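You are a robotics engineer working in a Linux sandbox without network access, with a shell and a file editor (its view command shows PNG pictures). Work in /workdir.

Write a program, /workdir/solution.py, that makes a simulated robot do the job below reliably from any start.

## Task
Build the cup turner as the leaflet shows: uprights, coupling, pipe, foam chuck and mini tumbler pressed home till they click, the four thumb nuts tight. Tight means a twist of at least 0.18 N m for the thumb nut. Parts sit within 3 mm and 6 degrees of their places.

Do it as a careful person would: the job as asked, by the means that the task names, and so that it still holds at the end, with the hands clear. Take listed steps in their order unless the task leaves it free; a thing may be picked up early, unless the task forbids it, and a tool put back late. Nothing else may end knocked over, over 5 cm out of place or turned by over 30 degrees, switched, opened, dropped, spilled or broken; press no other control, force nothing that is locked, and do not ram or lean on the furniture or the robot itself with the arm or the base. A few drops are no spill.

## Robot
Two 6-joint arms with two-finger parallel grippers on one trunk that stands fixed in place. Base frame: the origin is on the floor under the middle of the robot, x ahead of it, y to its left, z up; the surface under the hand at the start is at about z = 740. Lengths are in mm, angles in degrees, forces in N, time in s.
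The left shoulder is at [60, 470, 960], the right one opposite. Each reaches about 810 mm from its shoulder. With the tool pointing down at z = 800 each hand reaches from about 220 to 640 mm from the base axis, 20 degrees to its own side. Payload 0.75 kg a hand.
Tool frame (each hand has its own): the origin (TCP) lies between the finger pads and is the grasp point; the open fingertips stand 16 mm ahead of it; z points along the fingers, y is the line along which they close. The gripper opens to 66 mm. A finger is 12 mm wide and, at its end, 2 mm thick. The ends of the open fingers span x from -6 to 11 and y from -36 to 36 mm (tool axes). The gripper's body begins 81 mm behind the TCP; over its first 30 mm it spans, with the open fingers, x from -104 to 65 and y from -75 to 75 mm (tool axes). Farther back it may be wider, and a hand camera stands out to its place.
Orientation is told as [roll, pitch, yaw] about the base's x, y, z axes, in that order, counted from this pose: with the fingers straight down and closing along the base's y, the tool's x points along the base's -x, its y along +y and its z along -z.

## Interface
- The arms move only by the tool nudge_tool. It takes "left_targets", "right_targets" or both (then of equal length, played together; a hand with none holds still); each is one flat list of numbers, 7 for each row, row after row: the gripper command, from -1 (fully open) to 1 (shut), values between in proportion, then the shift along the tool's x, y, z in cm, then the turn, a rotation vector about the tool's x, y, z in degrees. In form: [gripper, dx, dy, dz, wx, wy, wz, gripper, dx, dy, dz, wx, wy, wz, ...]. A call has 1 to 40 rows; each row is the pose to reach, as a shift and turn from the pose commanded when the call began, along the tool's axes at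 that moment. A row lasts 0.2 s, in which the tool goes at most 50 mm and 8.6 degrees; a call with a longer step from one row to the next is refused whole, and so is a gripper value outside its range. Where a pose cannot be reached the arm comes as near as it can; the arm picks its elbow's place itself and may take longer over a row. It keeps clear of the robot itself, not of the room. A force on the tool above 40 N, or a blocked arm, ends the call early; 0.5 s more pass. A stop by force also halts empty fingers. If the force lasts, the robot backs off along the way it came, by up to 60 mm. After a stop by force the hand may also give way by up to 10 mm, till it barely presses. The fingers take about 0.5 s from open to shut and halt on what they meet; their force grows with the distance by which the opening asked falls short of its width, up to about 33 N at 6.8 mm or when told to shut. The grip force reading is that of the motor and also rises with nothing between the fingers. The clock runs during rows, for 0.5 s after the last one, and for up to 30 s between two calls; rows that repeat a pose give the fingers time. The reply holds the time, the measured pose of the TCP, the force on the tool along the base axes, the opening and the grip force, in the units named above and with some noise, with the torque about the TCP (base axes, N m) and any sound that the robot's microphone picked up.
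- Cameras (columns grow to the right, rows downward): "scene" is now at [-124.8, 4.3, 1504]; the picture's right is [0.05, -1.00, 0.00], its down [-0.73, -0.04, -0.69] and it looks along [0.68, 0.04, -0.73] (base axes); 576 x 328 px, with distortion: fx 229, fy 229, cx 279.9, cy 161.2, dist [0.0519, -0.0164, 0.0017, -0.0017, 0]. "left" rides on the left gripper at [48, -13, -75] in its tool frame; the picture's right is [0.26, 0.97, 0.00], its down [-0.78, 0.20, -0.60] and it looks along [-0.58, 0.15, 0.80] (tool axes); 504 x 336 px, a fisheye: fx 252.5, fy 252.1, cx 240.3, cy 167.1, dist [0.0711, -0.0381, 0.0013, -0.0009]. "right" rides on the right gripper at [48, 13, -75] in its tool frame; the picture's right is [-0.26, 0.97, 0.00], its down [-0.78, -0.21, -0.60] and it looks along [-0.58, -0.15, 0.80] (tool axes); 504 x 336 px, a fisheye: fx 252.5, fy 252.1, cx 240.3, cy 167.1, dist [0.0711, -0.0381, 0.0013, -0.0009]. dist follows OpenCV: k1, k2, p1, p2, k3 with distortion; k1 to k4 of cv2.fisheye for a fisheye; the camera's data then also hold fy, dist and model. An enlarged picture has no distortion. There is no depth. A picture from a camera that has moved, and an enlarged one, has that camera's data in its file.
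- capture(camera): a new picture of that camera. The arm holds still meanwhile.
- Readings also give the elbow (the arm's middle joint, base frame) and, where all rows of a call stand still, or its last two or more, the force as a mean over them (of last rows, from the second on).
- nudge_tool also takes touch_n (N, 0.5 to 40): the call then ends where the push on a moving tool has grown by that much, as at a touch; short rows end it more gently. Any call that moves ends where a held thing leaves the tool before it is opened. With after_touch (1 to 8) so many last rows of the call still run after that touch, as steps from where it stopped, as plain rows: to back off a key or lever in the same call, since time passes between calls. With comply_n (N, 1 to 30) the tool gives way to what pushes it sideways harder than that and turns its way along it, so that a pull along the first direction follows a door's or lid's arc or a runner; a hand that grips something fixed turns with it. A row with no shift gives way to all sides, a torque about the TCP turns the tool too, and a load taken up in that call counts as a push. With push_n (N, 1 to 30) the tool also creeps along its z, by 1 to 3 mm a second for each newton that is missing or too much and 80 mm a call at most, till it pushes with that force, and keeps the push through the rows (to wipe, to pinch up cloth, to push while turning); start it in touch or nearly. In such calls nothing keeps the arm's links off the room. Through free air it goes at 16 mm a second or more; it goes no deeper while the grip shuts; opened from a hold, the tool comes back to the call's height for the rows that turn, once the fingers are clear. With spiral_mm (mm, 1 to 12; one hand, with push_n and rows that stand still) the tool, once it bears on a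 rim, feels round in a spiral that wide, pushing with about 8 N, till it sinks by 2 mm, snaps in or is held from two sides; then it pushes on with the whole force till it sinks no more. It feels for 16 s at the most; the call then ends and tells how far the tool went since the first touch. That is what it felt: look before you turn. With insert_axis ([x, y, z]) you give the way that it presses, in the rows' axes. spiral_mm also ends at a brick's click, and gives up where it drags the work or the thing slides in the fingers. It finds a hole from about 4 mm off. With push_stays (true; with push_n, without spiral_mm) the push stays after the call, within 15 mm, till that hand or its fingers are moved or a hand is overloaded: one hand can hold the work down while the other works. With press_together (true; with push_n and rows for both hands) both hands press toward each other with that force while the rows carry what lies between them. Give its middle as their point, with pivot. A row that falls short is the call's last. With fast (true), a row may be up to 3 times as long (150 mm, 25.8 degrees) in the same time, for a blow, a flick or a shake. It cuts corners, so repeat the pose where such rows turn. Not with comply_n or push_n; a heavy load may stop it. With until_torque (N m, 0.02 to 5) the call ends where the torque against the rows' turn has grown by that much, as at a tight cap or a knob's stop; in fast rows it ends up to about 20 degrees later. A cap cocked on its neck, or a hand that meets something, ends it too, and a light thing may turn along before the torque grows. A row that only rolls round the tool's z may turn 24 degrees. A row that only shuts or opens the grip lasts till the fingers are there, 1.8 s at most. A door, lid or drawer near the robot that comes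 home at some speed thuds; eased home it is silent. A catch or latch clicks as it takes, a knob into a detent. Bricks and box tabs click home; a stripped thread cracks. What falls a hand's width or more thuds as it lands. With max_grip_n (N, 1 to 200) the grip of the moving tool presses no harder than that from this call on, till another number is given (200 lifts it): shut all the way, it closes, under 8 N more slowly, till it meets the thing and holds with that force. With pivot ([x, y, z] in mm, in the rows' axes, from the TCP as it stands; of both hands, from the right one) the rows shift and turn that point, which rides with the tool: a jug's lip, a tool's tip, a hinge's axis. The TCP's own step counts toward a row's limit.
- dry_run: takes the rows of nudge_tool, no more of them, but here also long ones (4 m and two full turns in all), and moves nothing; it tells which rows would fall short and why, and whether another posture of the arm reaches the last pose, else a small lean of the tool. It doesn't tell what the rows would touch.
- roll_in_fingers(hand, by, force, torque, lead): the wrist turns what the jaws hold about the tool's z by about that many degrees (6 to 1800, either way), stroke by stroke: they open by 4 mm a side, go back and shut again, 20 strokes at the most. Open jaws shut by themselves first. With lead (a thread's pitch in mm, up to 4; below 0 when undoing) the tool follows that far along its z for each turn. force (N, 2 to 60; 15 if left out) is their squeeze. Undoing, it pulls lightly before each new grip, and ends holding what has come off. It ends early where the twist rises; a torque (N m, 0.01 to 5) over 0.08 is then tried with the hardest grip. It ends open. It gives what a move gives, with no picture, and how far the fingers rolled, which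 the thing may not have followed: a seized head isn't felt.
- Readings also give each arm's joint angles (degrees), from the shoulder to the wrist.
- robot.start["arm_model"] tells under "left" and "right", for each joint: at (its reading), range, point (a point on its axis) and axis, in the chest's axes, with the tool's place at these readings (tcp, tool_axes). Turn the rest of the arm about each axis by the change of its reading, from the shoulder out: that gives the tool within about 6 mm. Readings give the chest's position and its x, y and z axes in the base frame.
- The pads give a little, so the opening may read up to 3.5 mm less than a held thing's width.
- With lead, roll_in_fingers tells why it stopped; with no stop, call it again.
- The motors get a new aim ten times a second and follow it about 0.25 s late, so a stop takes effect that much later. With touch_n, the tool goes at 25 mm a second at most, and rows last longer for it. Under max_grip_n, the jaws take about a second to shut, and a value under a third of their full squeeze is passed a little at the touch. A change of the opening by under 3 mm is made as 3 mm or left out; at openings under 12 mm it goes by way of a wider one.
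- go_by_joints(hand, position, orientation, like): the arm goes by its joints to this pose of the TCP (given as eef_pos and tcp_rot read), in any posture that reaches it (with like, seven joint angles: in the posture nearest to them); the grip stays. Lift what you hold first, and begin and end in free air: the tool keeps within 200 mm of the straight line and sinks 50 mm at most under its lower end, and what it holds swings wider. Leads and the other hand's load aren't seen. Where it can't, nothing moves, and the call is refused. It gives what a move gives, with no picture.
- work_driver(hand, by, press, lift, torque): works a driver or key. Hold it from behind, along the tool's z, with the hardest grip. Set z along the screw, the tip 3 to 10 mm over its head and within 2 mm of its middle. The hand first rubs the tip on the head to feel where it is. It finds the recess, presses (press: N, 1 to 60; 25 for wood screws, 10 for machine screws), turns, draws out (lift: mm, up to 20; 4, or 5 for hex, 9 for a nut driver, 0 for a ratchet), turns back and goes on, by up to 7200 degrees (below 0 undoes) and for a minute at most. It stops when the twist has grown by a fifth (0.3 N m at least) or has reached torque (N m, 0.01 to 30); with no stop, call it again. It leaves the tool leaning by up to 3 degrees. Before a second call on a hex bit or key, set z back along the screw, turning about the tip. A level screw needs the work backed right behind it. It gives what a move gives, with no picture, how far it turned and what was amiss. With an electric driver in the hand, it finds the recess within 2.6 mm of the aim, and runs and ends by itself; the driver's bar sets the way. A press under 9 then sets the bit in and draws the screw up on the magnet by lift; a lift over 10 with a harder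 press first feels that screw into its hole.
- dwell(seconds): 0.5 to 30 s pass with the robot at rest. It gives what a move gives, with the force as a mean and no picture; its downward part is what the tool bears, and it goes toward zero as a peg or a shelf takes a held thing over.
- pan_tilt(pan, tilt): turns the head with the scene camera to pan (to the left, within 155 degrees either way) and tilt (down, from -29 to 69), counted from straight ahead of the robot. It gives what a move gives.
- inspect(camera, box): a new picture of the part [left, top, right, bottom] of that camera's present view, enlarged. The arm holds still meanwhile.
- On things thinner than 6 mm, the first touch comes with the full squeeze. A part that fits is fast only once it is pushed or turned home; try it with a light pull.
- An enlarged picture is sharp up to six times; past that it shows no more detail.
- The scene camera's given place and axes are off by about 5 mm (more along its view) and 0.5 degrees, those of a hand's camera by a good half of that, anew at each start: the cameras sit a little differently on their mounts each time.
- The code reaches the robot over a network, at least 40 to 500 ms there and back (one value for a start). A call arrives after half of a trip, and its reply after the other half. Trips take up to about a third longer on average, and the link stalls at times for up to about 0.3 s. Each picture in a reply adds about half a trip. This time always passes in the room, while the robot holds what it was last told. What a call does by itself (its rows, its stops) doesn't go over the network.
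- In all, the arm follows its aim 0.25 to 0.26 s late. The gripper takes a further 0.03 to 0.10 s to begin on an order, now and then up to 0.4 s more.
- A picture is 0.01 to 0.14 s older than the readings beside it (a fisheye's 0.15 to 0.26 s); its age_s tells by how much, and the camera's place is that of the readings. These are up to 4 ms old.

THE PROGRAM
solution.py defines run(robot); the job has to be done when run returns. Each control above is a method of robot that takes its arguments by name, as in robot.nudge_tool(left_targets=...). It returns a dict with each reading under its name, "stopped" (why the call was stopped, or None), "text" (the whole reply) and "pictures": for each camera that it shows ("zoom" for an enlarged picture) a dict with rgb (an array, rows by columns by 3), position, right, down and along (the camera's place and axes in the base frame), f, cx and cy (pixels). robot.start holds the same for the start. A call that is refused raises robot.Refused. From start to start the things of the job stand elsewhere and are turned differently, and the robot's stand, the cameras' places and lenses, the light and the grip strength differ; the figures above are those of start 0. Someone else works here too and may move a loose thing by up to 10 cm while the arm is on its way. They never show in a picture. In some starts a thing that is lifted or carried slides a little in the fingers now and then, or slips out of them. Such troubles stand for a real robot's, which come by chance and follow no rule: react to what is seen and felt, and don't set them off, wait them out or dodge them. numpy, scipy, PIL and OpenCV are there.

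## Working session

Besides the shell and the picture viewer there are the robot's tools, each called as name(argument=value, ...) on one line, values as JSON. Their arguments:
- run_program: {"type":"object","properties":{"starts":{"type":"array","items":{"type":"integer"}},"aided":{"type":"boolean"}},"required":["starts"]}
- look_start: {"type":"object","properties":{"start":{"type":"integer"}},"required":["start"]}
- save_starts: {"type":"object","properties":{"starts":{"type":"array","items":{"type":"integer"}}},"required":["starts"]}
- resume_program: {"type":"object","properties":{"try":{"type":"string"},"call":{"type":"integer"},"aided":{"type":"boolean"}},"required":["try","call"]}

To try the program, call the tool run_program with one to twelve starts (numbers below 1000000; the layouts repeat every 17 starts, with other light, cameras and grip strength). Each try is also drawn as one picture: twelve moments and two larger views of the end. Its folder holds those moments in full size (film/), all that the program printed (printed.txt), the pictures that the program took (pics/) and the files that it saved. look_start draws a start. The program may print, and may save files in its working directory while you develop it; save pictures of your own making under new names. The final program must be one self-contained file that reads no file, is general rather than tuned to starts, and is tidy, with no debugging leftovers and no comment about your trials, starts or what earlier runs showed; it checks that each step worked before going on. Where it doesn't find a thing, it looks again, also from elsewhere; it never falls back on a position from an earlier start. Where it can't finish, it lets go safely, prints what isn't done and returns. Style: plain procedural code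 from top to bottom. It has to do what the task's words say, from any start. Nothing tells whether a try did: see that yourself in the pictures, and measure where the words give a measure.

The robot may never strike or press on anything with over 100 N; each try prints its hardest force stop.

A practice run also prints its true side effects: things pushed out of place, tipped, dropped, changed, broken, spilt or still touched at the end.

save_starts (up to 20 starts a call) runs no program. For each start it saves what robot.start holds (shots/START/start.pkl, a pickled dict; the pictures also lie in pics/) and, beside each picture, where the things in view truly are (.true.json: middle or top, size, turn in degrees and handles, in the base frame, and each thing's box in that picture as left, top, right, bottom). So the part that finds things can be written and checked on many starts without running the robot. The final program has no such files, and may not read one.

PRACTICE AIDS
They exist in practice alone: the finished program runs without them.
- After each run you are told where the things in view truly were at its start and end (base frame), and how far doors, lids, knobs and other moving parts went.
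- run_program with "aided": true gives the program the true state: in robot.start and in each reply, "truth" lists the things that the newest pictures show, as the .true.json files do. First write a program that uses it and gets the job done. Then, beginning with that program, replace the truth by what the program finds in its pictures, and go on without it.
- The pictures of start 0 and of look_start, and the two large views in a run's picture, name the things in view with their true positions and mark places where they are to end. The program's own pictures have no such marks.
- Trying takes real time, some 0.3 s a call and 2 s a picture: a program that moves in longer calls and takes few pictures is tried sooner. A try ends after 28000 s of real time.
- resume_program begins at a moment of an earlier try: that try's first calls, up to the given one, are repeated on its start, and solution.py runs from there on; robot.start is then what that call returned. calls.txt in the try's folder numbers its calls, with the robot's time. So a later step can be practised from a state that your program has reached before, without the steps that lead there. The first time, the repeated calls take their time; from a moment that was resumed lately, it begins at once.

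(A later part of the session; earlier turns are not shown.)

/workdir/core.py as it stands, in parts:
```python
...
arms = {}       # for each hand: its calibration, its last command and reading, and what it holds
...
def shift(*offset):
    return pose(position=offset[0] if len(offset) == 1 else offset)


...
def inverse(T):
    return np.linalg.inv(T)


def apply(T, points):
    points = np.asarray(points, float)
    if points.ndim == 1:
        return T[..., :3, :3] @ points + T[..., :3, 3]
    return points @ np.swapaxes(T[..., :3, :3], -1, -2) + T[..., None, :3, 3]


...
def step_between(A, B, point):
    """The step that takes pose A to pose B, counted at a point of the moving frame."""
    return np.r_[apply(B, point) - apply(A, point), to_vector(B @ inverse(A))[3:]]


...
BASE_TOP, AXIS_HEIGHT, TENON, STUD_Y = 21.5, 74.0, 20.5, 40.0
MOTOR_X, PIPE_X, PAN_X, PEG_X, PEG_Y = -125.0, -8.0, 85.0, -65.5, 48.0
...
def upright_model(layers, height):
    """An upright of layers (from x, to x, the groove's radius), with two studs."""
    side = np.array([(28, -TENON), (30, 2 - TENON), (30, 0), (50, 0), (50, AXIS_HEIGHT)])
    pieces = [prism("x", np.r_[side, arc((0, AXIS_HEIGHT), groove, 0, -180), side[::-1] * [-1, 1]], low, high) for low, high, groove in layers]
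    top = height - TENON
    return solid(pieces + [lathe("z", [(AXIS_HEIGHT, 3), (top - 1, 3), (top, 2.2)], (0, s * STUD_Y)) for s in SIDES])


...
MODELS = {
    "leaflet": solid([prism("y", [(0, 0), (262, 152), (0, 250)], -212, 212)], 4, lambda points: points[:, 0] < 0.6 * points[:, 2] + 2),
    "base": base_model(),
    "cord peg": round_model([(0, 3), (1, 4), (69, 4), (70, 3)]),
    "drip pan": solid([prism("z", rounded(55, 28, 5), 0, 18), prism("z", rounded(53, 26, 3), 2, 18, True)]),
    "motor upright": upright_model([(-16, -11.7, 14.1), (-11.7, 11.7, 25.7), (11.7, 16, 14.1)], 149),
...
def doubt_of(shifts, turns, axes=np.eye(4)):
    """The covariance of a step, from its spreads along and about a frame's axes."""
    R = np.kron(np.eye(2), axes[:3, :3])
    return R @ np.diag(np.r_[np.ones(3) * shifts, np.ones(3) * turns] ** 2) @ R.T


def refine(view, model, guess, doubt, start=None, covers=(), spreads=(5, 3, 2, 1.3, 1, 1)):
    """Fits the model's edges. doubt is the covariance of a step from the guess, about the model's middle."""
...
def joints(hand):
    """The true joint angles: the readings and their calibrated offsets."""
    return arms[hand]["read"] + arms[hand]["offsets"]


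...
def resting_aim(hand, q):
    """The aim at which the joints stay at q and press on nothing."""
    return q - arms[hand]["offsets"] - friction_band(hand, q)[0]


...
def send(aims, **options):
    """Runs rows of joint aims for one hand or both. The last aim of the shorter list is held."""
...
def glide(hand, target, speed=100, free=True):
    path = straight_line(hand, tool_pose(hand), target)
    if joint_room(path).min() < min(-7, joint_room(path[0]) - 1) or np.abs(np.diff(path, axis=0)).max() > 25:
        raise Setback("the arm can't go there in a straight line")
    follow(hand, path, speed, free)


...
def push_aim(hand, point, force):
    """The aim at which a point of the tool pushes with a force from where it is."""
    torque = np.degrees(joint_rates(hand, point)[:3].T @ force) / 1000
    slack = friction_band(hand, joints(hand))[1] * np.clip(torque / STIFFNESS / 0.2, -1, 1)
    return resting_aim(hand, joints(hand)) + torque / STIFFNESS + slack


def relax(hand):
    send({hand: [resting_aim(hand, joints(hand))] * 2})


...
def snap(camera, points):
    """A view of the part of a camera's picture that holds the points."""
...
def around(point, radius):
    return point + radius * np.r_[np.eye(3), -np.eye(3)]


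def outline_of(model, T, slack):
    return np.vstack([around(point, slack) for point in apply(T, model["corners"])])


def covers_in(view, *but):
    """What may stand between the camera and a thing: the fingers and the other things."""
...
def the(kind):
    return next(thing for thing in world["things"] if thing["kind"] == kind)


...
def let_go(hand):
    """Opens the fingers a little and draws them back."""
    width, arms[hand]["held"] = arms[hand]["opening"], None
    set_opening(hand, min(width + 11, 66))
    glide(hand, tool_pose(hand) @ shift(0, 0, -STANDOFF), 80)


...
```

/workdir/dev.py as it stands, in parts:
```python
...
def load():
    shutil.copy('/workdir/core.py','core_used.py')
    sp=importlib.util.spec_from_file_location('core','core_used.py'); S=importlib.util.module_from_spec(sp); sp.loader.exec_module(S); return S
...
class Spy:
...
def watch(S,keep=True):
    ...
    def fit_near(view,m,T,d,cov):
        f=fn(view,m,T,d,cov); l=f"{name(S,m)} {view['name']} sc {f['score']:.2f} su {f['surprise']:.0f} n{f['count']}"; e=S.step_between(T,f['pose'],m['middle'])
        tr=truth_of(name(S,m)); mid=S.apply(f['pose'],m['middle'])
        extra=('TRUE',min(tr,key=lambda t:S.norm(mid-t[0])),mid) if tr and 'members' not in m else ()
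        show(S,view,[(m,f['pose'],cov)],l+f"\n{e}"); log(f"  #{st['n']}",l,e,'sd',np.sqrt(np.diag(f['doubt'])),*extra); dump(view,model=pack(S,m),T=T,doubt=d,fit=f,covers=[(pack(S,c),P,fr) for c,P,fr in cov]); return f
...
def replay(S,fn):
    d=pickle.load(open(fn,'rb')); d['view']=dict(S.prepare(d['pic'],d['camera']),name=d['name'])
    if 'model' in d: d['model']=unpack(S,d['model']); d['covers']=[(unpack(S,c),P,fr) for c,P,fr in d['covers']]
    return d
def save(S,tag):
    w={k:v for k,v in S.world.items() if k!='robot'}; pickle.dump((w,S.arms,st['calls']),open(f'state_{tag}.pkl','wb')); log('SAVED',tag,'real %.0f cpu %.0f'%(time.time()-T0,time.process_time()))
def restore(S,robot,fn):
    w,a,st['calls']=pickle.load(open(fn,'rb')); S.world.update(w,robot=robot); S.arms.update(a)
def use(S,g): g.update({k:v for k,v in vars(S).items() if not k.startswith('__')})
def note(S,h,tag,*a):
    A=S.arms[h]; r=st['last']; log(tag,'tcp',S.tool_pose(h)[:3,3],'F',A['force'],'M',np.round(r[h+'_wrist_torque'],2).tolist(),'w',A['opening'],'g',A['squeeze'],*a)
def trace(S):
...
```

```bash
cd /workdir; cat src/j_handle.py dev.py solution.py; cat build.sh; nproc; free -g
```

```text
# ---------------------------------------------------------------- handling things

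class Lost(Setback):
    """A thing is not where it was thought to be."""

    def __init__(self, message, thing):
        super().__init__(message)
        self.thing = thing


def level(T):
    return shift(*T[:2, 3], world["table"]) @ turn(Z, heading(T))


def mounted():
    return [thing for thing in world["things"] if "on base" in thing]


def set_base(T):
    the("base")["pose"] = T
    for thing in mounted():
        thing["pose"] = T @ thing["on base"]


def look_at_base(camera, points, doubt=2.0):
    """Fits the base and all that is on it in a picture of some points; tells how well it fitted."""
    model = group([(MODELS["base"], np.eye(4))] + [(MODELS[thing["kind"]], thing["on base"]) for thing in mounted()])
    view, T = snap(camera, points), level(the("base")["pose"])
    for spread in (doubt, 4 * doubt):
        fit = fit_near(view, model, T, doubt_of((spread, spread, 1.5), (0.4, 0.4, spread / 2.5)), covers_in(view, the("base"), *mounted()))
        if fit["score"] > 0.42:
            set_base(fit["pose"])
            return
    raise Lost("the base is not where it was", the("base"))


def look_at(hand, thing):
    """Tells from the hand's camera how a loose thing lies."""
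    model, middle = MODELS[thing["kind"]], middle_of(thing)
    view = snap(hand, outline_of(model, thing["pose"], 12))
    fit = fit_near(view, model, thing["pose"], thing["doubt"] + doubt_of((2.5, 2.5, 1.5), 1), covers_in(view, thing))
    if "stopover" not in thing and (fit["score"] < 0.45 or not thing["sure"]):
        fit = max(fit, search(view, thing, middle, 15, unexplained(view, thing)), key=merit)
    if fit["score"] < 0.33:
        raise Lost(f"the {thing['kind']} is not where it was", thing)
    thing.update(pose=fit["pose"], doubt=fit["doubt"], sure=True)


def look_in_hand(hand):
    """Tells how the held thing sits in the fingers."""
    thing, tool = arms[hand]["held"], tool_pose(hand)
    model = MODELS[thing["kind"]]
    view = snap(hand, outline_of(model, thing["pose"], 6))
    pinch = np.cross(apply(tool, [FINGER_X, 0, FINGER_TIP - 4]) - middle_of(thing), tool[:3, 1])
    swing = np.r_[np.radians(pinch), tool[:3, 1]]
    for slip in (1, 4):
        doubt = doubt_of((1.2 * slip, 0.3, 1.2 * slip), (0.8, 0.3, 0.8), tool) + np.outer(swing, swing) * (2.5 * slip) ** 2
        fit = fit_near(view, model, thing["pose"], doubt, covers_in(view, thing))
        if fit["score"] > 0.45:
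            break
    if fit["score"] > 0.3:
        thing.update({"pose": fit["pose"], "in hand": inverse(tool) @ fit["pose"]})
    return fit["score"]


def check_hold(hand):
    thing = arms[hand]["held"]
    if arms[hand]["opening"] < min(thing["grip"]["width"] / 2, thing["grip"]["width"] - 4):
        arms[hand]["held"] = None
        raise Lost(f"the {thing['kind']} slipped out", thing)


def let_go(hand):
    """Opens the fingers a little and draws them back."""
    width, arms[hand]["held"] = arms[hand]["opening"], None
    set_opening(hand, min(width + 11, 66))
    glide(hand, tool_pose(hand) @ shift(0, 0, -STANDOFF), 80)


def take(hand, thing, grip, tool):
    """Looks at a thing from just before a grip and takes it. Where it lies other than thought, it is only looked at."""
    G = inverse(thing["pose"]) @ tool
    arms[hand]["grip"] = 1 - open_width(grip) / 33
    travel(hand, tool @ shift(0, 0, -STANDOFF))
    look_at(hand, thing)
    tools = thing["pose"] @ symmetries(thing["kind"]) @ G
    steps = np.array([step_between(tool, T, np.zeros(3)) for T in tools])
    best = np.argmin(norm(steps))
    if norm(steps[best, :3]) > 12 or norm(steps[best, 3:]) > 14:
        return
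    tool, tip = tools[best], np.array([FINGER_X, 0, FINGER_TIP])
    settle(hand, tool @ shift(0, 0, -18), tip, tool[:3, 2], 1.5, 3)
    glide(hand, tool, 50)
    settle(hand, tool, tip, tool[:3, 2], 1.0, 1.0)
    miss = to_vector(inverse(tool_pose(hand)) @ tool)
    set_opening(hand, 0)
    if not -8 < arms[hand]["opening"] - grip["width"] < 4 or arms[hand]["opening"] < grip["width"] / 2:
        set_opening(hand, open_width(grip))
        glide(hand, tool @ shift(0, 0, -STANDOFF))
        thing["sure"] = False
        raise Setback(f"the fingers missed the {thing['kind']}")
    thing.update({"grip": grip, "in hand": from_vector(miss * [1, 0, 1, 0, 1, 0]) @ inverse(tool) @ thing["pose"]})
    arms[hand]["held"] = thing
    if thing.pop("stopover", None):
        let_go(other(hand))
    elif thing["kind"] != "base":
        glide(hand, shift(25 * Z) @ tool_pose(hand), 50)
        check_hold(hand)


def set_down(hand, place, tool):
    """Brings the held thing to a stopover: holds it out for the other hand, or stands it on the ground."""
    thing = arms[hand]["held"]
    goal = tool @ thing["in hand"]
    travel(hand, shift(place["way out"]) @ tool)
    check_hold(hand)
    look_in_hand(hand)
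    if "divide" in place:
        thing.update(stopover=dict(place, pose=thing["pose"]), doubt=doubt_of(2, 1))
        return
    tool = goal @ inverse(thing["in hand"])
    settle(hand, shift(4 * Z) @ tool, apply(thing["in hand"], MODELS[thing["kind"]]["middle"]), Z, 1.5, 1.2)
    glide(hand, shift(-Z) @ tool, 20, False)
    let_go(hand)
    thing.update(doubt=doubt_of((1.5, 1.5, 0.5), 3))


def bring(thing, seat):
    """Gets a thing into a hand with a grip that fits its seat; gives the hand and its pose at the seat."""
    for _ in range(14):
        hand, grip, place, tool = plan(thing, seat)
        if "stopover" not in thing:
            make_room(hand)
        if place is seat:
            return hand, tool
        if arms[hand]["held"] is thing:
            set_down(hand, place, tool)
        else:
            take(hand, thing, grip, tool)
    raise Setback(f"the {thing['kind']} could not be brought to its place")


def make_room(hand):
    if not arms[other(hand)]["held"]:
        park(other(hand))
"""development helpers: logging of pictures and fits"""
import os; os.environ['OMP_NUM_THREADS']=os.environ['OPENBLAS_NUM_THREADS']='1'
import sys,time,pickle,importlib.util,shutil; sys.path[:0]=['/workdir/tools']
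import numpy as np,cv2,viz
cv2.setNumThreads(1); np.set_printoptions(suppress=True,linewidth=170,precision=1)
def load():
    shutil.copy('/workdir/core.py','core_used.py')
    sp=importlib.util.spec_from_file_location('core','core_used.py'); S=importlib.util.module_from_spec(sp); sp.loader.exec_module(S); return S
LOG=open('log.txt','w',buffering=1) if '/runs/' in os.getcwd() and not os.path.exists('log.txt') else sys.stdout; T0=time.time(); st=dict(calls=0,t=0,n=0,truth={},last=None)
def log(*a): print(f"[{st['calls']} {st['t']:.0f}s]",*a,file=LOG)
class Spy:
    def __init__(s,r): s.r=r; s.start=r.start; s.Refused=r.Refused
    def __getattr__(s,n):
        def f(**k):
            r=getattr(s.r,n)(**k); st['calls']+=1; st['t']=r.get('t',st['t']) or st['t']
            if 'truth' in r and n in('capture','inspect'): st['truth']=r['truth']
            if n not in('capture','inspect'):
                st['last']=r
                extra=[l for l in r['text'].split('\n') if l and not l.startswith(('t:','left_','right_','chest','head','left joints allow','right joints allow','stops so far'))]
                if extra or r['stopped']: log('  >>',n,r['stopped'],extra)
            return r
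        return f
def show(S,view,items,label):
    st['n']+=1; os.makedirs('ov',exist_ok=True)
    cv2.imwrite(f"ov/{st['n']:03d}.jpg",viz.overlay(S,view,items,1,f"{st['n']} {label}"),[1,92])
def name(S,m): return next((k for k,v in S.MODELS.items() if v is m),'group')
def pack(S,m):
    if 'members' in m: return [(pack(S,c),T) for c,T in m['members']]
    return next(([k] for k,v in S.MODELS.items() if v is m),None) and name(S,m) or [f is m for f in S.FINGERS].index(True)
def unpack(S,p): return S.group([(unpack(S,c),T) for c,T in p]) if isinstance(p,list) else S.MODELS[p] if isinstance(p,str) else S.FINGERS[p]
def truth_of(kind):
    key={'washer':'thick washer','motor':'gear motor','coupling':'brass coupling','pipe':'turner pipe','base':'turner base','group':'turner base','tumbler':'mini tumbler'}.get(kind,kind)
    return [(t['centre'],t.get('yaw'),t.get('tilt')) for t in st['truth'] or [] if t['name']==key]
def watch(S,keep=True):
    fn,se=S.fit_near,S.search
    def dump(view,**k):
        if keep: pickle.dump(dict(pic=dict(rgb=view['raw'],f=view['f'],cx=view['centre'][0],cy=view['centre'][1]),camera=view['camera'],name=view['name'],tools={h:(S.tool_pose(h),S.arms[h]['opening']) for h in S.HANDS},**k),open(f"ov/{st['n']:03d}.pkl",'wb'))
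    pr=S.prepare; S.prepare=lambda p,c:dict(pr(p,c),raw=p['rgb'])
    def fit_near(view,m,T,d,cov):
        f=fn(view,m,T,d,cov); l=f"{name(S,m)} {view['name']} sc {f['score']:.2f} su {f['surprise']:.0f} n{f['count']}"; e=S.step_between(T,f['pose'],m['middle'])
        tr=truth_of(name(S,m)); mid=S.apply(f['pose'],m['middle'])
        extra=('TRUE',min(tr,key=lambda t:S.norm(mid-t[0])),mid) if tr and 'members' not in m else ()
        show(S,view,[(m,f['pose'],cov)],l+f"\n{e}"); log(f"  #{st['n']}",l,e,'sd',np.sqrt(np.diag(f['doubt'])),*extra); dump(view,model=pack(S,m),T=T,doubt=d,fit=f,covers=[(pack(S,c),P,fr) for c,P,fr in cov]); return f
    def search(view,th,spot,reach,tint):
        t=time.process_time(); f=se(view,th,spot,reach,tint); m=S.MODELS[th['kind']]; l=f"search {th['kind']} {view['name']} sc {f['score']:.2f} su {f['surprise']:.0f}"
        show(S,view,[(m,f['pose'])] if 'pose' in f else [],l); log(f"  #{st['n']}",l,*( (S.apply(f['pose'],m['middle']),'up',f['pose'][2,:3].round(2).tolist()) if 'pose' in f else ()),'%.1fs'%(time.process_time()-t))
        dump(view,kind=th['kind'],index=[t is th for t in S.world['things']].index(True),spot=spot,reach=reach,fit=f,world={k:v for k,v in S.world.items() if k not in('robot','lenses')},arms=S.arms); return f
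    S.fit_near,S.search=fit_near,search
def replay(S,fn):
    d=pickle.load(open(fn,'rb')); d['view']=dict(S.prepare(d['pic'],d['camera']),name=d['name'])
    if 'model' in d: d['model']=unpack(S,d['model']); d['covers']=[(unpack(S,c),P,fr) for c,P,fr in d['covers']]
    return d
def save(S,tag):
    w={k:v for k,v in S.world.items() if k!='robot'}; pickle.dump((w,S.arms,st['calls']),open(f'state_{tag}.pkl','wb')); log('SAVED',tag,'real %.0f cpu %.0f'%(time.time()-T0,time.process_time()))
def restore(S,robot,fn):
    w,a,st['calls']=pickle.load(open(fn,'rb')); S.world.update(w,robot=robot); S.arms.update(a)
def use(S,g): g.update({k:v for k,v in vars(S).items() if not k.startswith('__')})
def note(S,h,tag,*a):
    A=S.arms[h]; r=st['last']; log(tag,'tcp',S.tool_pose(h)[:3,3],'F',A['force'],'M',np.round(r[h+'_wrist_torque'],2).tolist(),'w',A['opening'],'g',A['squeeze'],*a)
def trace(S):
    pl,se,tr=S.plan,S.settle,S.travel
    def plan(th,seat):
        t=time.process_time(); r=pl(th,seat); h,g,p,T=r
        log('PLAN',th['kind'],h,'w',g['width'],'firm' if g['firm'] else '','seat' if p is seat else 'air' if 'divide' in p else 'stop' if 'cost' in p else 'here','tcp',T[:3,3],'z',T[:3,2].round(2).tolist(),'x',T[:3,0].round(2).tolist(),'%.1fs'%(time.process_time()-t)); return r
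    def settle(h,T,p,*a):
        n=st['calls']; se(h,T,p,*a); log('  settle',st['calls']-n,S.step_between(T,S.tool_pose(h),p))
    S.plan,S.settle=plan,settle
import sys; sys.path.insert(0,'/workdir')
import dev,pickle; from dev import log,np
def run(robot):
    S=dev.load(); dev.watch(S); dev.trace(S); robot=dev.Spy(robot); dev.restore(S,robot,'/workdir/runs/014_start0/state_moved.pkl'); dev.use(S,globals())
    world['table shade']=dict.fromkeys(('scene','left','right'),world['table shade'])
    for t in world['things']: t['sure']=True
    the('coupling')['pose']=the('left tray')['pose']@TRAYS['left tray'][3][1]
    kind,x='motor upright',MOTOR_X
    th=the(kind); rel=shift(x,0,BASE_TOP); M=MODELS[kind]; B=the('base')
    seat={'pose':B['pose']@rel,'way out':35*Z,'hands':HANDS}
    h,tool=bring(th,seat); dev.note(S,h,'held')
    def views(cams):
        for c in cams:
            v=snap(c,np.r_[outline_of(M,th['pose'],6),around(apply(B['pose'],[x,0,20]),70)][:48 if c=='left' else 99])
            if c!='left': S.fit_near(v,MODELS['base'],B['pose'],doubt_of(2,.5),covers_in(v,B))
            S.fit_near(v,M,th['pose'],doubt_of(2,(1,4,1)),covers_in(v,th))
    travel(h,shift(35*Z)@tool); views(['left','scene'])
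    T,q=viewpoints('right',apply(B['pose'],[x,0,50]),260,40); k=np.argmin(T[:,2,3]+.2*T[:,1,3]); travel('right',T[k]); views(['right'])
    settle(h,shift(24*Z)@tool,apply(th['in hand'],[0,0,-TENON]),Z); views(['left','scene','right'])
    dev.save(S,'hover')
#!/bin/sh
cd /workdir; cat src/[a-z]_*.py > core.py
2
               total        used        free      shared  buff/cache   available
Mem:               3           0           3           0           0           3
Swap:              0           0           0
```

View /workdir/start0/pics/000_scene.png

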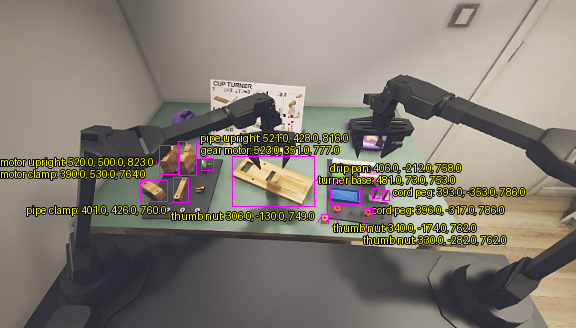

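```bash
cd /workdir; cat runs/016_start0/log.txt | cut -c1-260; ls runs/016_start0 runs; ls runs/016_start0/ov
```

```text
[126 0s] PLAN motor upright left w 32 firm here tcp [523.8 503.1 834. ] z [0.0, -0.0, -1.0] x [-1.0, -0.02, -0.0] 0.1s
[128 268s]   #1 motor upright left sc 0.59 su 6 n400 [-3.6 -2.   3.2  0.5 -0.6  0.2] sd [0.1 0.1 0.3 0.1 0.1 0.1] TRUE ([520.0, 500.0, 823.0], -89.0, 0) [517.2 501.1 826.1]
[130 272s]   settle 2 [ 0.3  1.6  1.3  0.1 -0.2  0. ]
[132 276s]   settle 1 [-0.5  0.4  0.3 -0.1 -0.  -0. ]
[134 280s] PLAN motor upright left w 32 firm seat tcp [331.4 222.  826.8] z [-0.0, 0.01, -1.0] x [-1.0, -0.0, 0.0] 0.1s
[134 280s] held tcp [518.7 501.9 861.9] F [ 2.9 -0.2 -2.2] M [0.03, 0.15, 0.01] w 31.4 g 32.5
[136 285s]   #2 motor upright left sc 0.37 su 1 n403 [-1.   0.2  1.1  0.2  0.4 -0.1] sd [0.1 0.1 0.1 0.1 0.1 0.1] TRUE ([328.0, 225.0, 850.0], -90.0, 1) [327.4 223.1 851.8]
[137 285s]   #3 base scene sc 0.83 su 0 n563 [ 0.1  0.  -0.2 -0.1 -0.1  0. ] sd [0.7 0.3 1.1 0.3 0.2 0.2] TRUE ([328.0, 98.0, 753.0], -90.0, 0) [329.   97.4 752.2]
[137 285s]   #4 motor upright scene sc 0.45 su 1 n382 [ 0.3  1.2  0.3 -0.3  1.3  0. ] sd [0.9 0.5 1.4 0.2 0.3 0.3] TRUE ([328.0, 225.0, 850.0], -90.0, 1) [328.7 224.1 851. ]
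[139 292s]   #5 base right sc 0.77 su 3 n436 [ 2.2  1.3 -0.2 -0.3 -0.4  0. ] sd [0.2 0.2 0.2 0.1 0.1 0.1] TRUE ([328.0, 98.0, 753.0], -90.0, 0) [331.1  98.7 752.2]
[139 292s]   #6 motor upright right sc 0.60 su 1 n354 [ 0.3  1.7  0.1 -0.5  0.2  0.7] sd [0.1 0.4 0.1 0.3 0.1 0.5] TRUE ([328.0, 224.0, 851.0], -90.0, 1) [329.8 223.7 851.6]
[143 300s]   settle 4 [ 0.4 -0.3 -1.   0.1 -0.   0. ]
[144 300s]   #7 motor upright left sc 0.39 su 1 n403 [-1.   0.3  0.4  0.4  0.7 -0. ] sd [0.1 0.1 0.1 0.1 0.1 0.1] TRUE ([328.0, 223.0, 838.0], -90.0, 1) [328.2 221.9 838.9]
[145 300s]   #8 base scene sc 0.78 su 0 n452 [ 0.1  0.  -0.1 -0.1 -0.   0. ] sd [0.7 0.3 1.1 0.3 0.2 0.2] TRUE ([328.0, 98.0, 753.0], -90.0, 0) [328.9  97.4 752.2]
[145 300s]   #9 motor upright scene sc 0.41 su 1 n383 [-0.1  1.2  0.2 -0.2  1.1 -0. ] sd [0.9 0.5 1.4 0.2 0.3 0.3] TRUE ([328.0, 223.0, 838.0], -90.0, 1) [329.2 222.8 838.7]
[146 300s]   #10 base right sc 0.74 su 3 n341 [ 1.9  1.4 -0.2 -0.4 -0.4 -0.1] sd [0.1 0.2 0.2 0.1 0.1 0.1] TRUE ([328.0, 98.0, 753.0], -90.0, 0) [330.8  98.8 752.2]
[146 300s]   #11 motor upright right sc 0.60 su 1 n343 [ 0.2  1.3  0.9 -0.3  0.2  0.8] sd [0.1 0.4 0.1 0.3 0.1 0.5] TRUE ([328.0, 223.0, 838.0], -90.0, 1) [329.5 222.9 839.4]
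[146 300s] SAVED hover real 53 cpu 5
runs:
002_start0
003_start0
004_start0
004_start1
004_start2
004_start3
004_start4
004_start5
004_start6
004_start7
004_start8
005_start10
005_start11
005_start12
005_start13
005_start14
005_start15
005_start16
005_start9
006_start1
007_start1
007_start18
008_start0
008_start14
008_start15
008_start8
009_start4
010_start1
010_start3
010_start6
010_start9
011_start0
011_start7
012_start0
012_start13
012_start14
012_start7
013_start0
014_start0
015_start0
016_start0

runs/016_start0:
__pycache__
calls.txt
core_used.py
film
film.png
log.txt
ov
pics
printed.txt
solution.py
state_hover.pkl
001.jpg
001.pkl
002.jpg
002.pkl
003.jpg
003.pkl
004.jpg
004.pkl
005.jpg
005.pkl
006.jpg
006.pkl
007.jpg
007.pkl
008.jpg
008.pkl
009.jpg
009.pkl
010.jpg
010.pkl
011.jpg
011.pkl
```

```bash
cd /workdir; ls pics tools; cat tools/mont.py; cat tools/viz.py | head -40; cat runs/016_start0/printed.txt | head; tail -5 runs/016_start0/calls.txt | cut -c1-200
```

```text
pics:

tools:
__pycache__
col.py
dyn.py
dyn2.py
dyn3.py
fing.py
fitdim.py
fitdim2.py
fitscene.py
kin1.py
kin2.py
kin3.py
kin4.py
kin5.py
m1.py
m2.py
m3.py
mont.py
pm.py
stiff.py
viz.py
import sys,cv2,numpy as np
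# mont.py out cols scale files...
out,cols,sc=sys.argv[1],int(sys.argv[2]),float(sys.argv[3])
ims=[cv2.imread(f) for f in sys.argv[4:]]
ims=[cv2.resize(i,None,fx=sc,fy=sc,interpolation=cv2.INTER_CUBIC if sc>1 else cv2.INTER_AREA) for i in ims]
for i,f in zip(ims,sys.argv[4:]): cv2.putText(i,f.split('/')[-1][:-4],(3,12),0,0.4,(0,255,255),1)
h=max(i.shape[0] for i in ims);w=max(i.shape[1] for i in ims)
rows=(len(ims)+cols-1)//cols
m=np.zeros((rows*h,cols*w,3),np.uint8)
for k,i in enumerate(ims): m[k//cols*h:k//cols*h+i.shape[0],k%cols*w:k%cols*w+i.shape[1]]=i
cv2.imwrite(out,m)
import cv2,numpy as np
def bright(view,scale=1):
    im=(255*(np.clip(view['rgb'][:,:,::-1],0,255)/255.)**0.75).astype(np.uint8)
    return cv2.resize(im,None,fx=scale,fy=scale,interpolation=cv2.INTER_CUBIC) if scale!=1 else np.ascontiguousarray(im)
def overlay(S,view,items,scale=1,label=''):
    im=bright(view,scale)
    cols=[(0,255,255),(255,0,255),(255,255,0),(0,255,0),(0,128,255)]
    for n,it in enumerate(items):
        m,T=it[:2]; cov=it[2] if len(it)>2 else ()
        k=S.visible_edges(view,m,T,cov,1200)
        for p in S.project(view,S.apply(T,m['points'][k])):
            x,y=np.round((p+.5)*scale-.5).astype(int)
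            if 0<=y<im.shape[0] and 0<=x<im.shape[1]: im[y,x]=cols[n%5]
    for i,l in enumerate(label.split('\n')): cv2.putText(im,l,(3,12+14*i),0,0.42,(0,255,255),1)
    return im
def mont(ims,cols,fn='/tmp/m.png'):
    h=max(i.shape[0] for i in ims);w=max(i.shape[1] for i in ims)
    m=np.zeros(((len(ims)+cols-1)//cols*h,cols*w,3),np.uint8)
    for k,i in enumerate(ims): m[k//cols*h:k//cols*h+i.shape[0],k%cols*w:k%cols*w+i.shape[1]]=i
    cv2.imwrite(fn,m)
142 298.4 s nudge_tool
143 300.0 s nudge_tool
144 300.6 s inspect
145 301.7 s inspect
146 303.0 s inspect
```

```bash
cd /workdir; cat > solution.py <<'EOF'
import sys; sys.path.insert(0,'/workdir')
import dev,pickle; from dev import log,np
def run(robot):
    S=dev.load(); dev.watch(S); dev.trace(S); robot=dev.Spy(robot); dev.restore(S,robot,'/workdir/runs/016_start0/state_hover.pkl'); dev.use(S,globals())
    h='left'; th=arms[h]['held']; M=MODELS[th['kind']]; B=the('base'); x=MOTOR_X
    def views(cams):
        for c in cams:
            v=snap(c,np.r_[outline_of(M,th['pose'],6),around(apply(B['pose'],[x,0,20]),70)][:48 if c=='left' else 99])
            if c!='left': S.fit_near(v,MODELS['base'],B['pose'],doubt_of(2,.5),covers_in(v,B))
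            S.fit_near(v,M,th['pose'],doubt_of(2,(1,4,1)),covers_in(v,th))
    seat=B['pose']@shift(x,0,BASE_TOP); tool=seat@inverse(th['in hand']); p=apply(th['in hand'],[0,0,-TENON])
    for d in (20,16,12,8,5,3,1,0):
        glide(h,shift(d*Z)@tool,20,False); dev.note(S,h,f'd{d}',step_between(seat,th['pose'],[0,0,-TENON]))
    views(['right'])
    q0=joints(h); rest=resting_aim(h,q0)
    for F in (4,8,12,16,20,24,28):
        send({h:[push_aim(h,p,-F*Z)]*3}); dev.note(S,h,f'F{F}',step_between(seat,th['pose'],[0,0,-TENON]))
        if 'click' in dev.st['last']['text']: break
    print(dev.st['last']['text'])
    views(['right'])
    relax(h); dev.note(S,h,'relaxed')
    views(['right','left'])
    let_go(h); views(['right','left'])
    dev.save(S,'in')
EOF
./build.sh
```

```text
(no output)
```

resume_program(try="runs/016_start0", call=146, aided=true)

```text
start 0: the program ran to its end; ended at 346 s after 24 calls; force stops 0; side effects: none; picture: runs/017_start0/film.png
truly, at the start (base frame, mm): turner base middle [481.0, 73.0, 753.0], turned -114.0 degrees; motor clamp middle [390.0, 530.0, 764.0], turned -31.0 degrees; thick washer middle [308.0, 497.0, 760.0], turned 91.0 degrees; thick washer middle [309.0, 443.0, 760.0], turned 91.0 degrees; pipe clamp middle [401.0, 426.0, 760.0], turned -89.0 degrees; thick washer middle [310.0, 389.0, 760.0], turned 91.0 degrees; thick washer middle [311.0, 335.0, 760.0], turned 91.0 degrees; gear motor middle [523.0, 351.0, 777.0], turned -180.0 degrees; drip pan middle [406.0, -212.0, 758.0], turned -95.0 degrees; cord peg middle [396.0, -317.0, 786.0], turned 85.0 degrees; cord peg middle [393.0, -353.0, 786.0], turned 85.0 degrees; motor upright middle [520.0, 500.0, 823.0], turned -89.0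 degrees; thumb nut middle [340.0, -174.0, 762.0], turned 85.0 degrees; thumb nut middle [306.0, -130.0, 749.0], turned 86.0 degrees; pipe upright middle [521.0, 428.0, 816.0], turned -89.0 degrees; thumb nut middle [330.0, -282.0, 762.0], turned 85.0 degrees
truly, at the end (base frame, mm): turner base middle [328.0, 99.0, 753.0], turned -90.0 degrees; motor clamp middle [390.0, 530.0, 764.0], turned -31.0 degrees; thick washer middle [308.0, 497.0, 760.0], turned 91.0 degrees; thick washer middle [309.0, 443.0, 760.0], turned 91.0 degrees; pipe clamp middle [401.0, 426.0, 760.0], turned -89.0 degrees; thick washer middle [310.0, 389.0, 760.0], turned 91.0 degrees; thick washer middle [311.0, 335.0, 760.0], turned 91.0 degrees; gear motor middle [523.0, 351.0, 777.0], turned -180.0 degrees; drip pan middle [406.0, -212.0, 758.0], turned -95.0 degrees; cord peg middle [396.0, -317.0, 786.0], turned 85.0 degrees; cord peg middle [393.0, -353.0, 786.0], turned 85.0 degrees; motor upright middle [328.0, 224.0, 820.0], turned -90.0 degrees; thumb nut middle [340.0, -174.0, 762.0], turned 85.0 degrees; thumb nut middle [306.0, -130.0, 749.0], turned 86.0 degrees; pipe upright middle [521.0, 428.0, 816.0], turned -89.0 degrees; thumb nut middle [330.0, -282.0, 762.0], turned 85.0 degrees
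t: 333.6
left_eef_pos: [333.5, 219.1, 832.3]
left_tcp_rot: [3.2, -3.8, -6.9]
left_force: [4.2, -3.4, 23.6]
left_mean force: [3.99, -2.63, 24.29]
left_wrist_torque: [-0.12, -0.01, 0.07]
left_gripper_width: 31.4
left_grip_force: 33.4
left_joint angles: [45.2, 16.7, 0.0, 114.9, -6.6, 47.7, 42.8]
left_elbow: [160.9, 369.2, 1230.2]
right_eef_pos: [315.1, 67.2, 867.2]
right_tcp_rot: [3.8, -45.1, 85.7]
right_force: [1.0, 0.2, 0.7]
right_mean force: [-0.03, 0.36, -0.05]
right_wrist_torque: [0.04, -0.01, 0.01]
right_gripper_width: 66.0
right_grip_force: 0.1
right_joint angles: [56.9, 35.0, 0.0, 88.1, 55.9, 28.7, -74.1]
right_elbow: [180.0, -285.0, 1172.1]
left joints allow a turn about the tool's z of: [210.0, -130.0]
chest position: [-0.1, -0.4, 960.1]
chest axes: [[1.0, 0.0, 0.0002], [0.0, 1.0, 0.0002], [-0.0002, -0.0002, 1.0]]
head pan, tilt: [0.0, 49.9]
stops so far: 1, the hardest at 40 N
```

```bash
cd /workdir; cat runs/017_start0/log.txt | cut -c1-230; cat runs/017_start0/printed.txt | cut -c1-300
```

```text
[147 306s] d20 tcp [331.2 222.3 848.5] F [-1.6  1.8 -1.9] M [-0.23, -0.12, -0.06] w 31.4 g 33.1 [-0.2  0.2 21.7 -0.  -0.   0.1]
[148 308s] d16 tcp [331.6 221.9 844.3] F [ 0.2 -1.5 -2.5] M [-0.02, -0.09, 0.0] w 31.4 g 33.3 [ 0.5 -0.3 17.5 -0.1 -0.2  0.1]
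[149 310s] d12 tcp [331.7 221.7 840.9] F [ 1.6 -1.3 -0.9] M [0.01, 0.01, -0.01] w 31.4 g 33.0 [ 0.5 -0.4 14.1 -0.1 -0.2  0.1]
[150 313s] d8 tcp [331.5 221.4 836. ] F [ 2.7 -2.4 -2.9] M [0.01, -0.03, -0.01] w 31.4 g 32.9 [ 0.1 -0.6  9.2 -0.  -0.   0.2]
[151 314s] d5 tcp [331.7 221.5 835.1] F [ 0.6 -0.8  4.6] M [0.15, 0.14, 0.02] w 31.4 g 33.1 [ 0.5 -0.7  8.3 -0.1 -0.1  0.1]
[152 316s] d3 tcp [332.1 221.1 835. ] F [-0.8  1.2  7.8] M [-0.07, -0.01, -0.01] w 31.4 g 32.9 [ 1.1 -1.2  8.2 -0.2 -0.3 -0. ]
[153 318s] d1 tcp [332.7 221.  834.7] F [-3.1  3.6 12.2] M [0.1, 0.16, -0.01] w 31.4 g 33.4 [ 2.1 -1.6  7.9 -0.4 -0.6  0.1]
[154 321s] d0 tcp [333.  221.2 834.6] F [-1.6  1.9 14. ] M [0.13, 0.22, 0.02] w 31.4 g 32.6 [ 2.3 -1.8  7.8 -0.6 -0.5  0.1]
[155 321s]   #1 base right sc 0.76 su 3 n254 [ 2.3  1.6 -0.  -0.4 -0.3 -0.1] sd [0.1 0.2 0.2 0.1 0.1 0.1] TRUE ([328.0, 98.0, 753.0], -90.0, 0) [331.1  99.  752.3]
[155 321s]   #2 motor upright right sc 0.57 su 2 n316 [ 1.2  1.7 -1.2  0.5  0.5  0.3] sd [0.1 0.5 0.1 0.3 0.1 0.7] TRUE ([330.0, 223.0, 820.0], -90.0, 1) [331.8 222.8 822.1]
[156 324s] F4 tcp [332.9 221.2 834.8] F [-0.4 -0.2 10.9] M [0.0, 0.09, 0.04] w 31.4 g 32.8 [ 2.1 -1.6  8.  -0.5 -0.5  0.1]
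[157 326s] F8 tcp [332.8 221.3 834.8] F [ 1.9 -1.4 12. ] M [-0.05, 0.04, 0.05] w 31.4 g 33.1 [ 2.  -1.5  8.  -0.5 -0.5  0.1]
[158 327s] F12 tcp [332.6 221.4 834.7] F [ 1.3 -1.4 14.6] M [-0.26, -0.13, 0.02] w 31.4 g 32.2 [ 1.7 -1.4  7.9 -0.5 -0.4  0.1]
[159 329s] F16 tcp [332.6 221.6 834.5] F [ 3.  -2.6 15.7] M [-0.01, 0.08, 0.05] w 31.4 g 32.9 [ 1.7 -1.1  7.7 -0.5 -0.4  0.1]
[160 330s]   >> nudge_tool None ['heard: snap']
[160 330s] F20 tcp [331.7 221.8 833.6] F [ 3.8 -4.1 19. ] M [0.22, 0.32, 0.03] w 31.4 g 33.1 [ 0.7 -1.   6.8 -0.5 -0.3  0.1]
[161 332s] F24 tcp [331.7 221.9 833.6] F [ 4.9 -3.9 21.9] M [0.12, 0.24, 0.08] w 31.4 g 33.1 [ 0.8 -0.9  6.8 -0.5 -0.4  0.1]
[162 334s] F28 tcp [331.6 221.9 833.6] F [ 4.  -2.6 24.3] M [-0.12, -0.01, 0.07] w 31.4 g 33.4 [ 0.8 -1.1  6.8 -0.6 -0.4  0.1]
[163 334s]   #3 base right sc 0.81 su 3 n238 [ 2.2  1.7 -0.  -0.4 -0.3 -0.1] sd [0.1 0.2 0.2 0.1 0.1 0.1] TRUE ([328.0, 98.0, 753.0], -90.0, 0) [331.1  99.1 752.3]
[163 334s]   #4 motor upright right sc 0.58 su 2 n317 [ 1.5  1.7 -1.4  0.4 -0.2  0.2] sd [0.1 0.5 0.1 0.3 0.1 0.7] TRUE ([329.0, 223.0, 820.0], -90.0, 0) [330.7 223.5 821. ]
[164 337s] relaxed tcp [331.7 221.9 833.6] F [ 1.1 -1.1 -0.7] M [0.35, -0.05, 0.01] w 31.4 g 33.1
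[165 337s]   #5 base right sc 0.81 su 3 n237 [ 2.1  1.6  0.1 -0.4 -0.3 -0.1] sd [0.1 0.2 0.2 0.1 0.1 0.1] TRUE ([328.0, 98.0, 753.0], -90.0, 0) [330.9  99.  752.4]
[165 337s]   #6 motor upright right sc 0.59 su 1 n313 [ 1.2  1.4 -1.2  0.4 -0.2  0.3] sd [0.1 0.5 0.1 0.3 0.1 0.7] TRUE ([329.0, 224.0, 820.0], -90.0, 0) [330.5 223.3 821.1]
[166 337s]   #7 motor upright left sc 0.37 su 0 n405 [-0.8 -0.  -1.  -0.2  0.2 -0.2] sd [0.1 0.1 0.1 0.1 0.1 0.1] TRUE ([329.0, 224.0, 820.0], -90.0, 0) [328.4 221.8 821.3]
[169 344s]   #8 base right sc 0.80 su 3 n237 [ 2.   1.6  0.  -0.4 -0.3 -0.1] sd [0.1 0.2 0.2 0.1 0.1 0.1] TRUE ([328.0, 99.0, 753.0], -90.0, 0) [330.9  99.  752.4]
[169 344s]   #9 motor upright right sc 0.61 su 2 n409 [ 1.2  1.5 -1.2  0.4 -0.1  0.2] sd [0.1 0.4 0.1 0.3 0.1 0.6] TRUE ([328.0, 224.0, 820.0], -90.0, 0) [330.4 223.3 821.1]
[170 344s]   #10 motor upright left sc 0.60 su 1 n438 [-0.9  0.3 -1.1  0.5  0.1 -0.2] sd [0.1 0.1 0.3 0.1 0.1 0.1] TRUE ([328.0, 224.0, 820.0], -90.0, 0) [328.4 222.1 821.2]
[170 344s] SAVED in real 116 cpu 6
t: 333.6
left_eef_pos: [333.5, 219.1, 832.3]
left_tcp_rot: [3.2, -3.8, -6.9]
left_force: [4.2, -3.4, 23.6]
left_mean force: [3.99, -2.63, 24.29]
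left_wrist_torque: [-0.12, -0.01, 0.07]
left_gripper_width: 31.4
left_grip_force: 33.4
left_joint angles: [45.2, 16.7, 0.0, 114.9, -6.6, 47.7, 42.8]
left_elbow: [160.9, 369.2, 1230.2]
right_eef_pos: [315.1, 67.2, 867.2]
right_tcp_rot: [3.8, -45.1, 85.7]
right_force: [1.0, 0.2, 0.7]
right_mean force: [-0.03, 0.36, -0.05]
right_wrist_torque: [0.04, -0.01, 0.01]
right_gripper_width: 66.0
right_grip_force: 0.1
right_joint angles: [56.9, 35.0, 0.0, 88.1, 55.9, 28.7, -74.1]
right_elbow: [180.0, -285.0, 1172.1]
left joints allow a turn about the tool's z of: [210.0, -130.0]
chest position: [-0.1, -0.4, 960.1]
chest axes: [[1.0, 0.0, 0.0002], [0.0, 1.0, 0.0002], [-0.0002, -0.0002, 1.0]]
head pan, tilt: [0.0, 49.9]
stops so far: 1, the hardest at 40 N
```

```bash
cd /workdir; python3 tools/mont.py /tmp/m.png 3 1 runs/017_start0/ov/008.jpg runs/017_start0/ov/009.jpg runs/017_start0/ov/010.jpg; ls -la --time-style=full-iso runs/017_start0/ov/*.jpg | awk '{print $7,$9}'; cat runs/017_start0/calls.txt | tail -26
```

```text
08:38:13.640274833 runs/017_start0/ov/001.jpg
08:38:14.024297894 runs/017_start0/ov/002.jpg
08:38:34.099418310 runs/017_start0/ov/003.jpg
08:38:34.565405735 runs/017_start0/ov/004.jpg
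08:38:40.600654594 runs/017_start0/ov/005.jpg
08:38:41.093661657 runs/017_start0/ov/006.jpg
08:38:44.923570540 runs/017_start0/ov/007.jpg
08:38:52.001329746 runs/017_start0/ov/008.jpg
08:38:52.519927644 runs/017_start0/ov/009.jpg
08:38:55.656471428 runs/017_start0/ov/010.jpg
145 301.7 s inspect
146 303.0 s inspect
147 306.4 s nudge_tool
148 308.4 s nudge_tool
149 310.4 s nudge_tool
150 312.6 s nudge_tool
151 314.5 s nudge_tool
152 316.5 s nudge_tool
153 318.5 s nudge_tool
154 320.7 s nudge_tool
155 321.2 s inspect
156 323.9 s nudge_tool
157 325.5 s nudge_tool
158 327.1 s nudge_tool
159 328.7 s nudge_tool
160 330.3 s nudge_tool
161 332.0 s nudge_tool
162 333.6 s nudge_tool
163 334.1 s inspect
164 336.6 s nudge_tool
165 337.1 s inspect
166 338.8 s inspect
167 341.3 s nudge_tool
168 343.6 s nudge_tool
169 344.1 s inspect
170 345.9 s inspect
```

View /tmp/m.png

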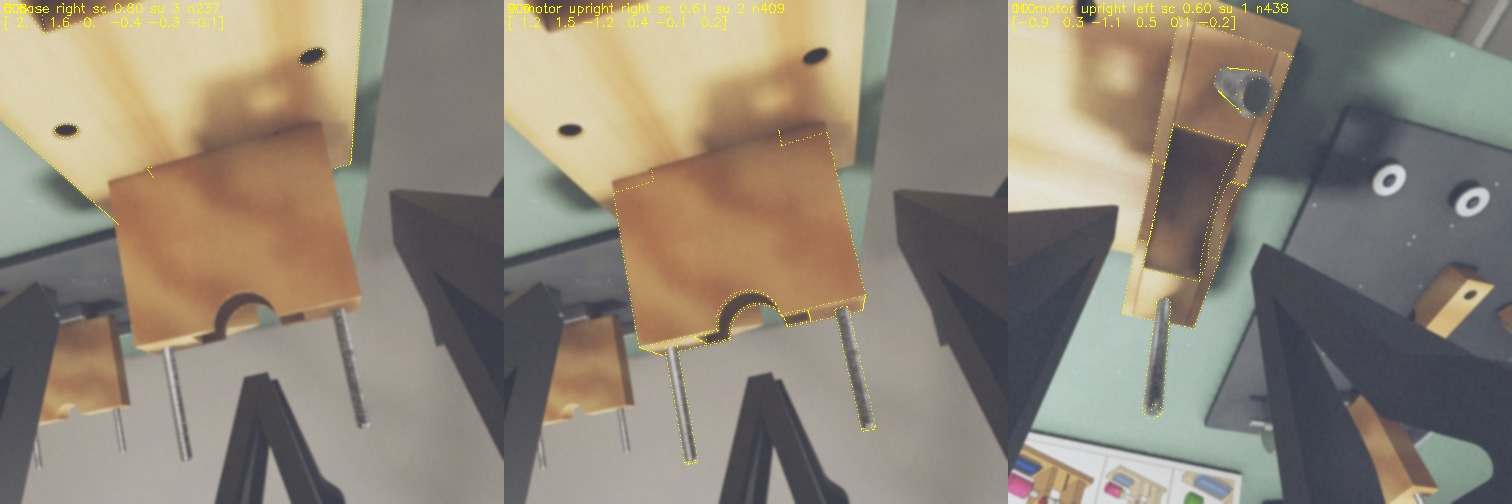

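```bash
cd /workdir; cat > tools/fitup.py <<'EOF'
import sys; sys.path.insert(0,'/workdir')
import dev, core as S, numpy as np
ds=[dev.replay(S,f) for f in ['runs/016_start0/ov/006.pkl','runs/016_start0/ov/011.pkl','runs/017_start0/ov/009.pkl','runs/016_start0/ov/001.pkl']]
for ten in (14,15,16,17):
  for H in (78,79,80,81):
    S.TENON,S.AXIS_HEIGHT=ten,H
    m=S.upright_model([(-16, -11.7, 14.1), (-11.7, 11.7, 25.7), (11.7, 16, 14.1)], ten+H+54.5)
    out=[]
    for d in ds:
        T=d['fit']['pose']@S.shift(0,0,74-H)
        f=S.refine(d['view'],m,T,S.doubt_of(2,1),None,d['covers'],(3,2,1.3,1,1,1)); out.append(f['score'])
    print(ten,H,np.round(out,2).tolist(),round(sum(out),2))
EOF
python3 tools/fitup.py; python3 - <<'EOF'
import json,glob
f=sorted(glob.glob('/workdir/shots/*/pics/*.true.json'))
print(len(f),f[:3])
seen={}
for x in f:
    d=json.load(open(x))
    for t in (d if isinstance(d,list) else d.get('things',[])):
        seen.setdefault(t['name'],t)
for k,v in seen.items(): print(k,{a:b for a,b in v.items() if a!='name'})
EOF
```

```text
14 78 [0.6, 0.59, 0.63, 0.59] 2.42
14 79 [0.65, 0.65, 0.64, 0.6] 2.54
14 80 [0.57, 0.62, 0.64, 0.59] 2.43
14 81 [0.65, 0.64, 0.62, 0.59] 2.5
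15 78 [0.61, 0.62, 0.64, 0.6] 2.47
15 79 [0.61, 0.63, 0.64, 0.59] 2.47
15 80 [0.63, 0.66, 0.63, 0.59] 2.51
15 81 [0.65, 0.65, 0.63, 0.59] 2.52
16 78 [0.63, 0.59, 0.64, 0.59] 2.46
16 79 [0.68, 0.68, 0.62, 0.59] 2.57
16 80 [0.7, 0.67, 0.63, 0.59] 2.6
16 81 [0.62, 0.59, 0.64, 0.59] 2.43
17 78 [0.64, 0.65, 0.62, 0.59] 2.5
17 79 [0.66, 0.67, 0.63, 0.59] 2.55
17 80 [0.6, 0.61, 0.64, 0.59] 2.44
17 81 [0.62, 0.58, 0.63, 0.58] 2.41
51 ['/workdir/shots/0/pics/000_left.true.json', '/workdir/shots/0/pics/000_right.true.json', '/workdir/shots/0/pics/000_scene.true.json']
turner base {'centre': [481.0, 73.0, 753.0], 'size': [320.0, 130.0, 26.0], 'yaw': -114.0, 'tilt': 0, 'foot_top_z': [740.0, 766.0], 'box': [132, 51, 325, 242]}
motor clamp {'centre': [390.0, 530.0, 764.0], 'size': [32.0, 100.0, 36.0], 'yaw': -31.0, 'tilt': 7, 'foot_top_z': [740.0, 788.0], 'box': [457, 163, 484, 211]}
thick washer {'centre': [308.0, 497.0, 760.0], 'size': [17.0, 16.0, 3.0], 'yaw': 91.0, 'tilt': 0, 'foot_top_z': [759.0, 762.0], 'box': [482, 142, 489, 151]}
pipe clamp {'centre': [401.0, 426.0, 760.0], 'size': [20.0, 100.0, 22.0], 'yaw': -89.0, 'tilt': 0, 'foot_top_z': [749.0, 771.0], 'box': [425, 150, 460, 197]}
gear motor {'centre': [523.0, 351.0, 777.0], 'size': [50.0, 50.0, 42.0], 'yaw': -180.0, 'tilt': 90, 'foot_top_z': [752.0, 802.0], 'box': [371, 217, 396, 250]}
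drip pan {'centre': [406.0, -212.0, 758.0], 'size': [110.0, 56.0, 18.0], 'yaw': -95.0, 'tilt': 0, 'foot_top_z': [749.0, 767.0], 'box': [10, 24, 88, 105]}
cord peg {'centre': [396.0, -317.0, 786.0], 'size': [8.0, 8.0, 70.0], 'yaw': 85.0, 'tilt': 0, 'foot_top_z': [751.0, 821.0], 'box': [-28, 47, 4, 70]}
motor upright {'centre': [520.0, 500.0, 823.0], 'size': [32.0, 100.0, 149.0], 'yaw': -89.0, 'tilt': 0, 'foot_top_z': [749.0, 898.0], 'box': [416, 249, 460, 293]}
thumb nut {'centre': [340.0, -174.0, 762.0], 'size': [27.0, 31.0, 16.0], 'yaw': 85.0, 'tilt': 0, 'foot_top_z': [754.0, 770.0], 'box': [55, 8, 82, 37]}
pipe upright {'centre': [521.0, 428.0, 816.0], 'size': [20.0, 100.0, 135.0], 'yaw': -89.0, 'tilt': 0, 'foot_top_z': [749.0, 884.0], 'box': [379, 226, 456, 307]}
brass coupling {'centre': [565.0, 392.0, 770.0], 'size': [18.0, 18.0, 32.0], 'yaw': 179.0, 'tilt': 90, 'foot_top_z': [761.0, 779.0], 'box': [305, 200, 316, 209]}
```

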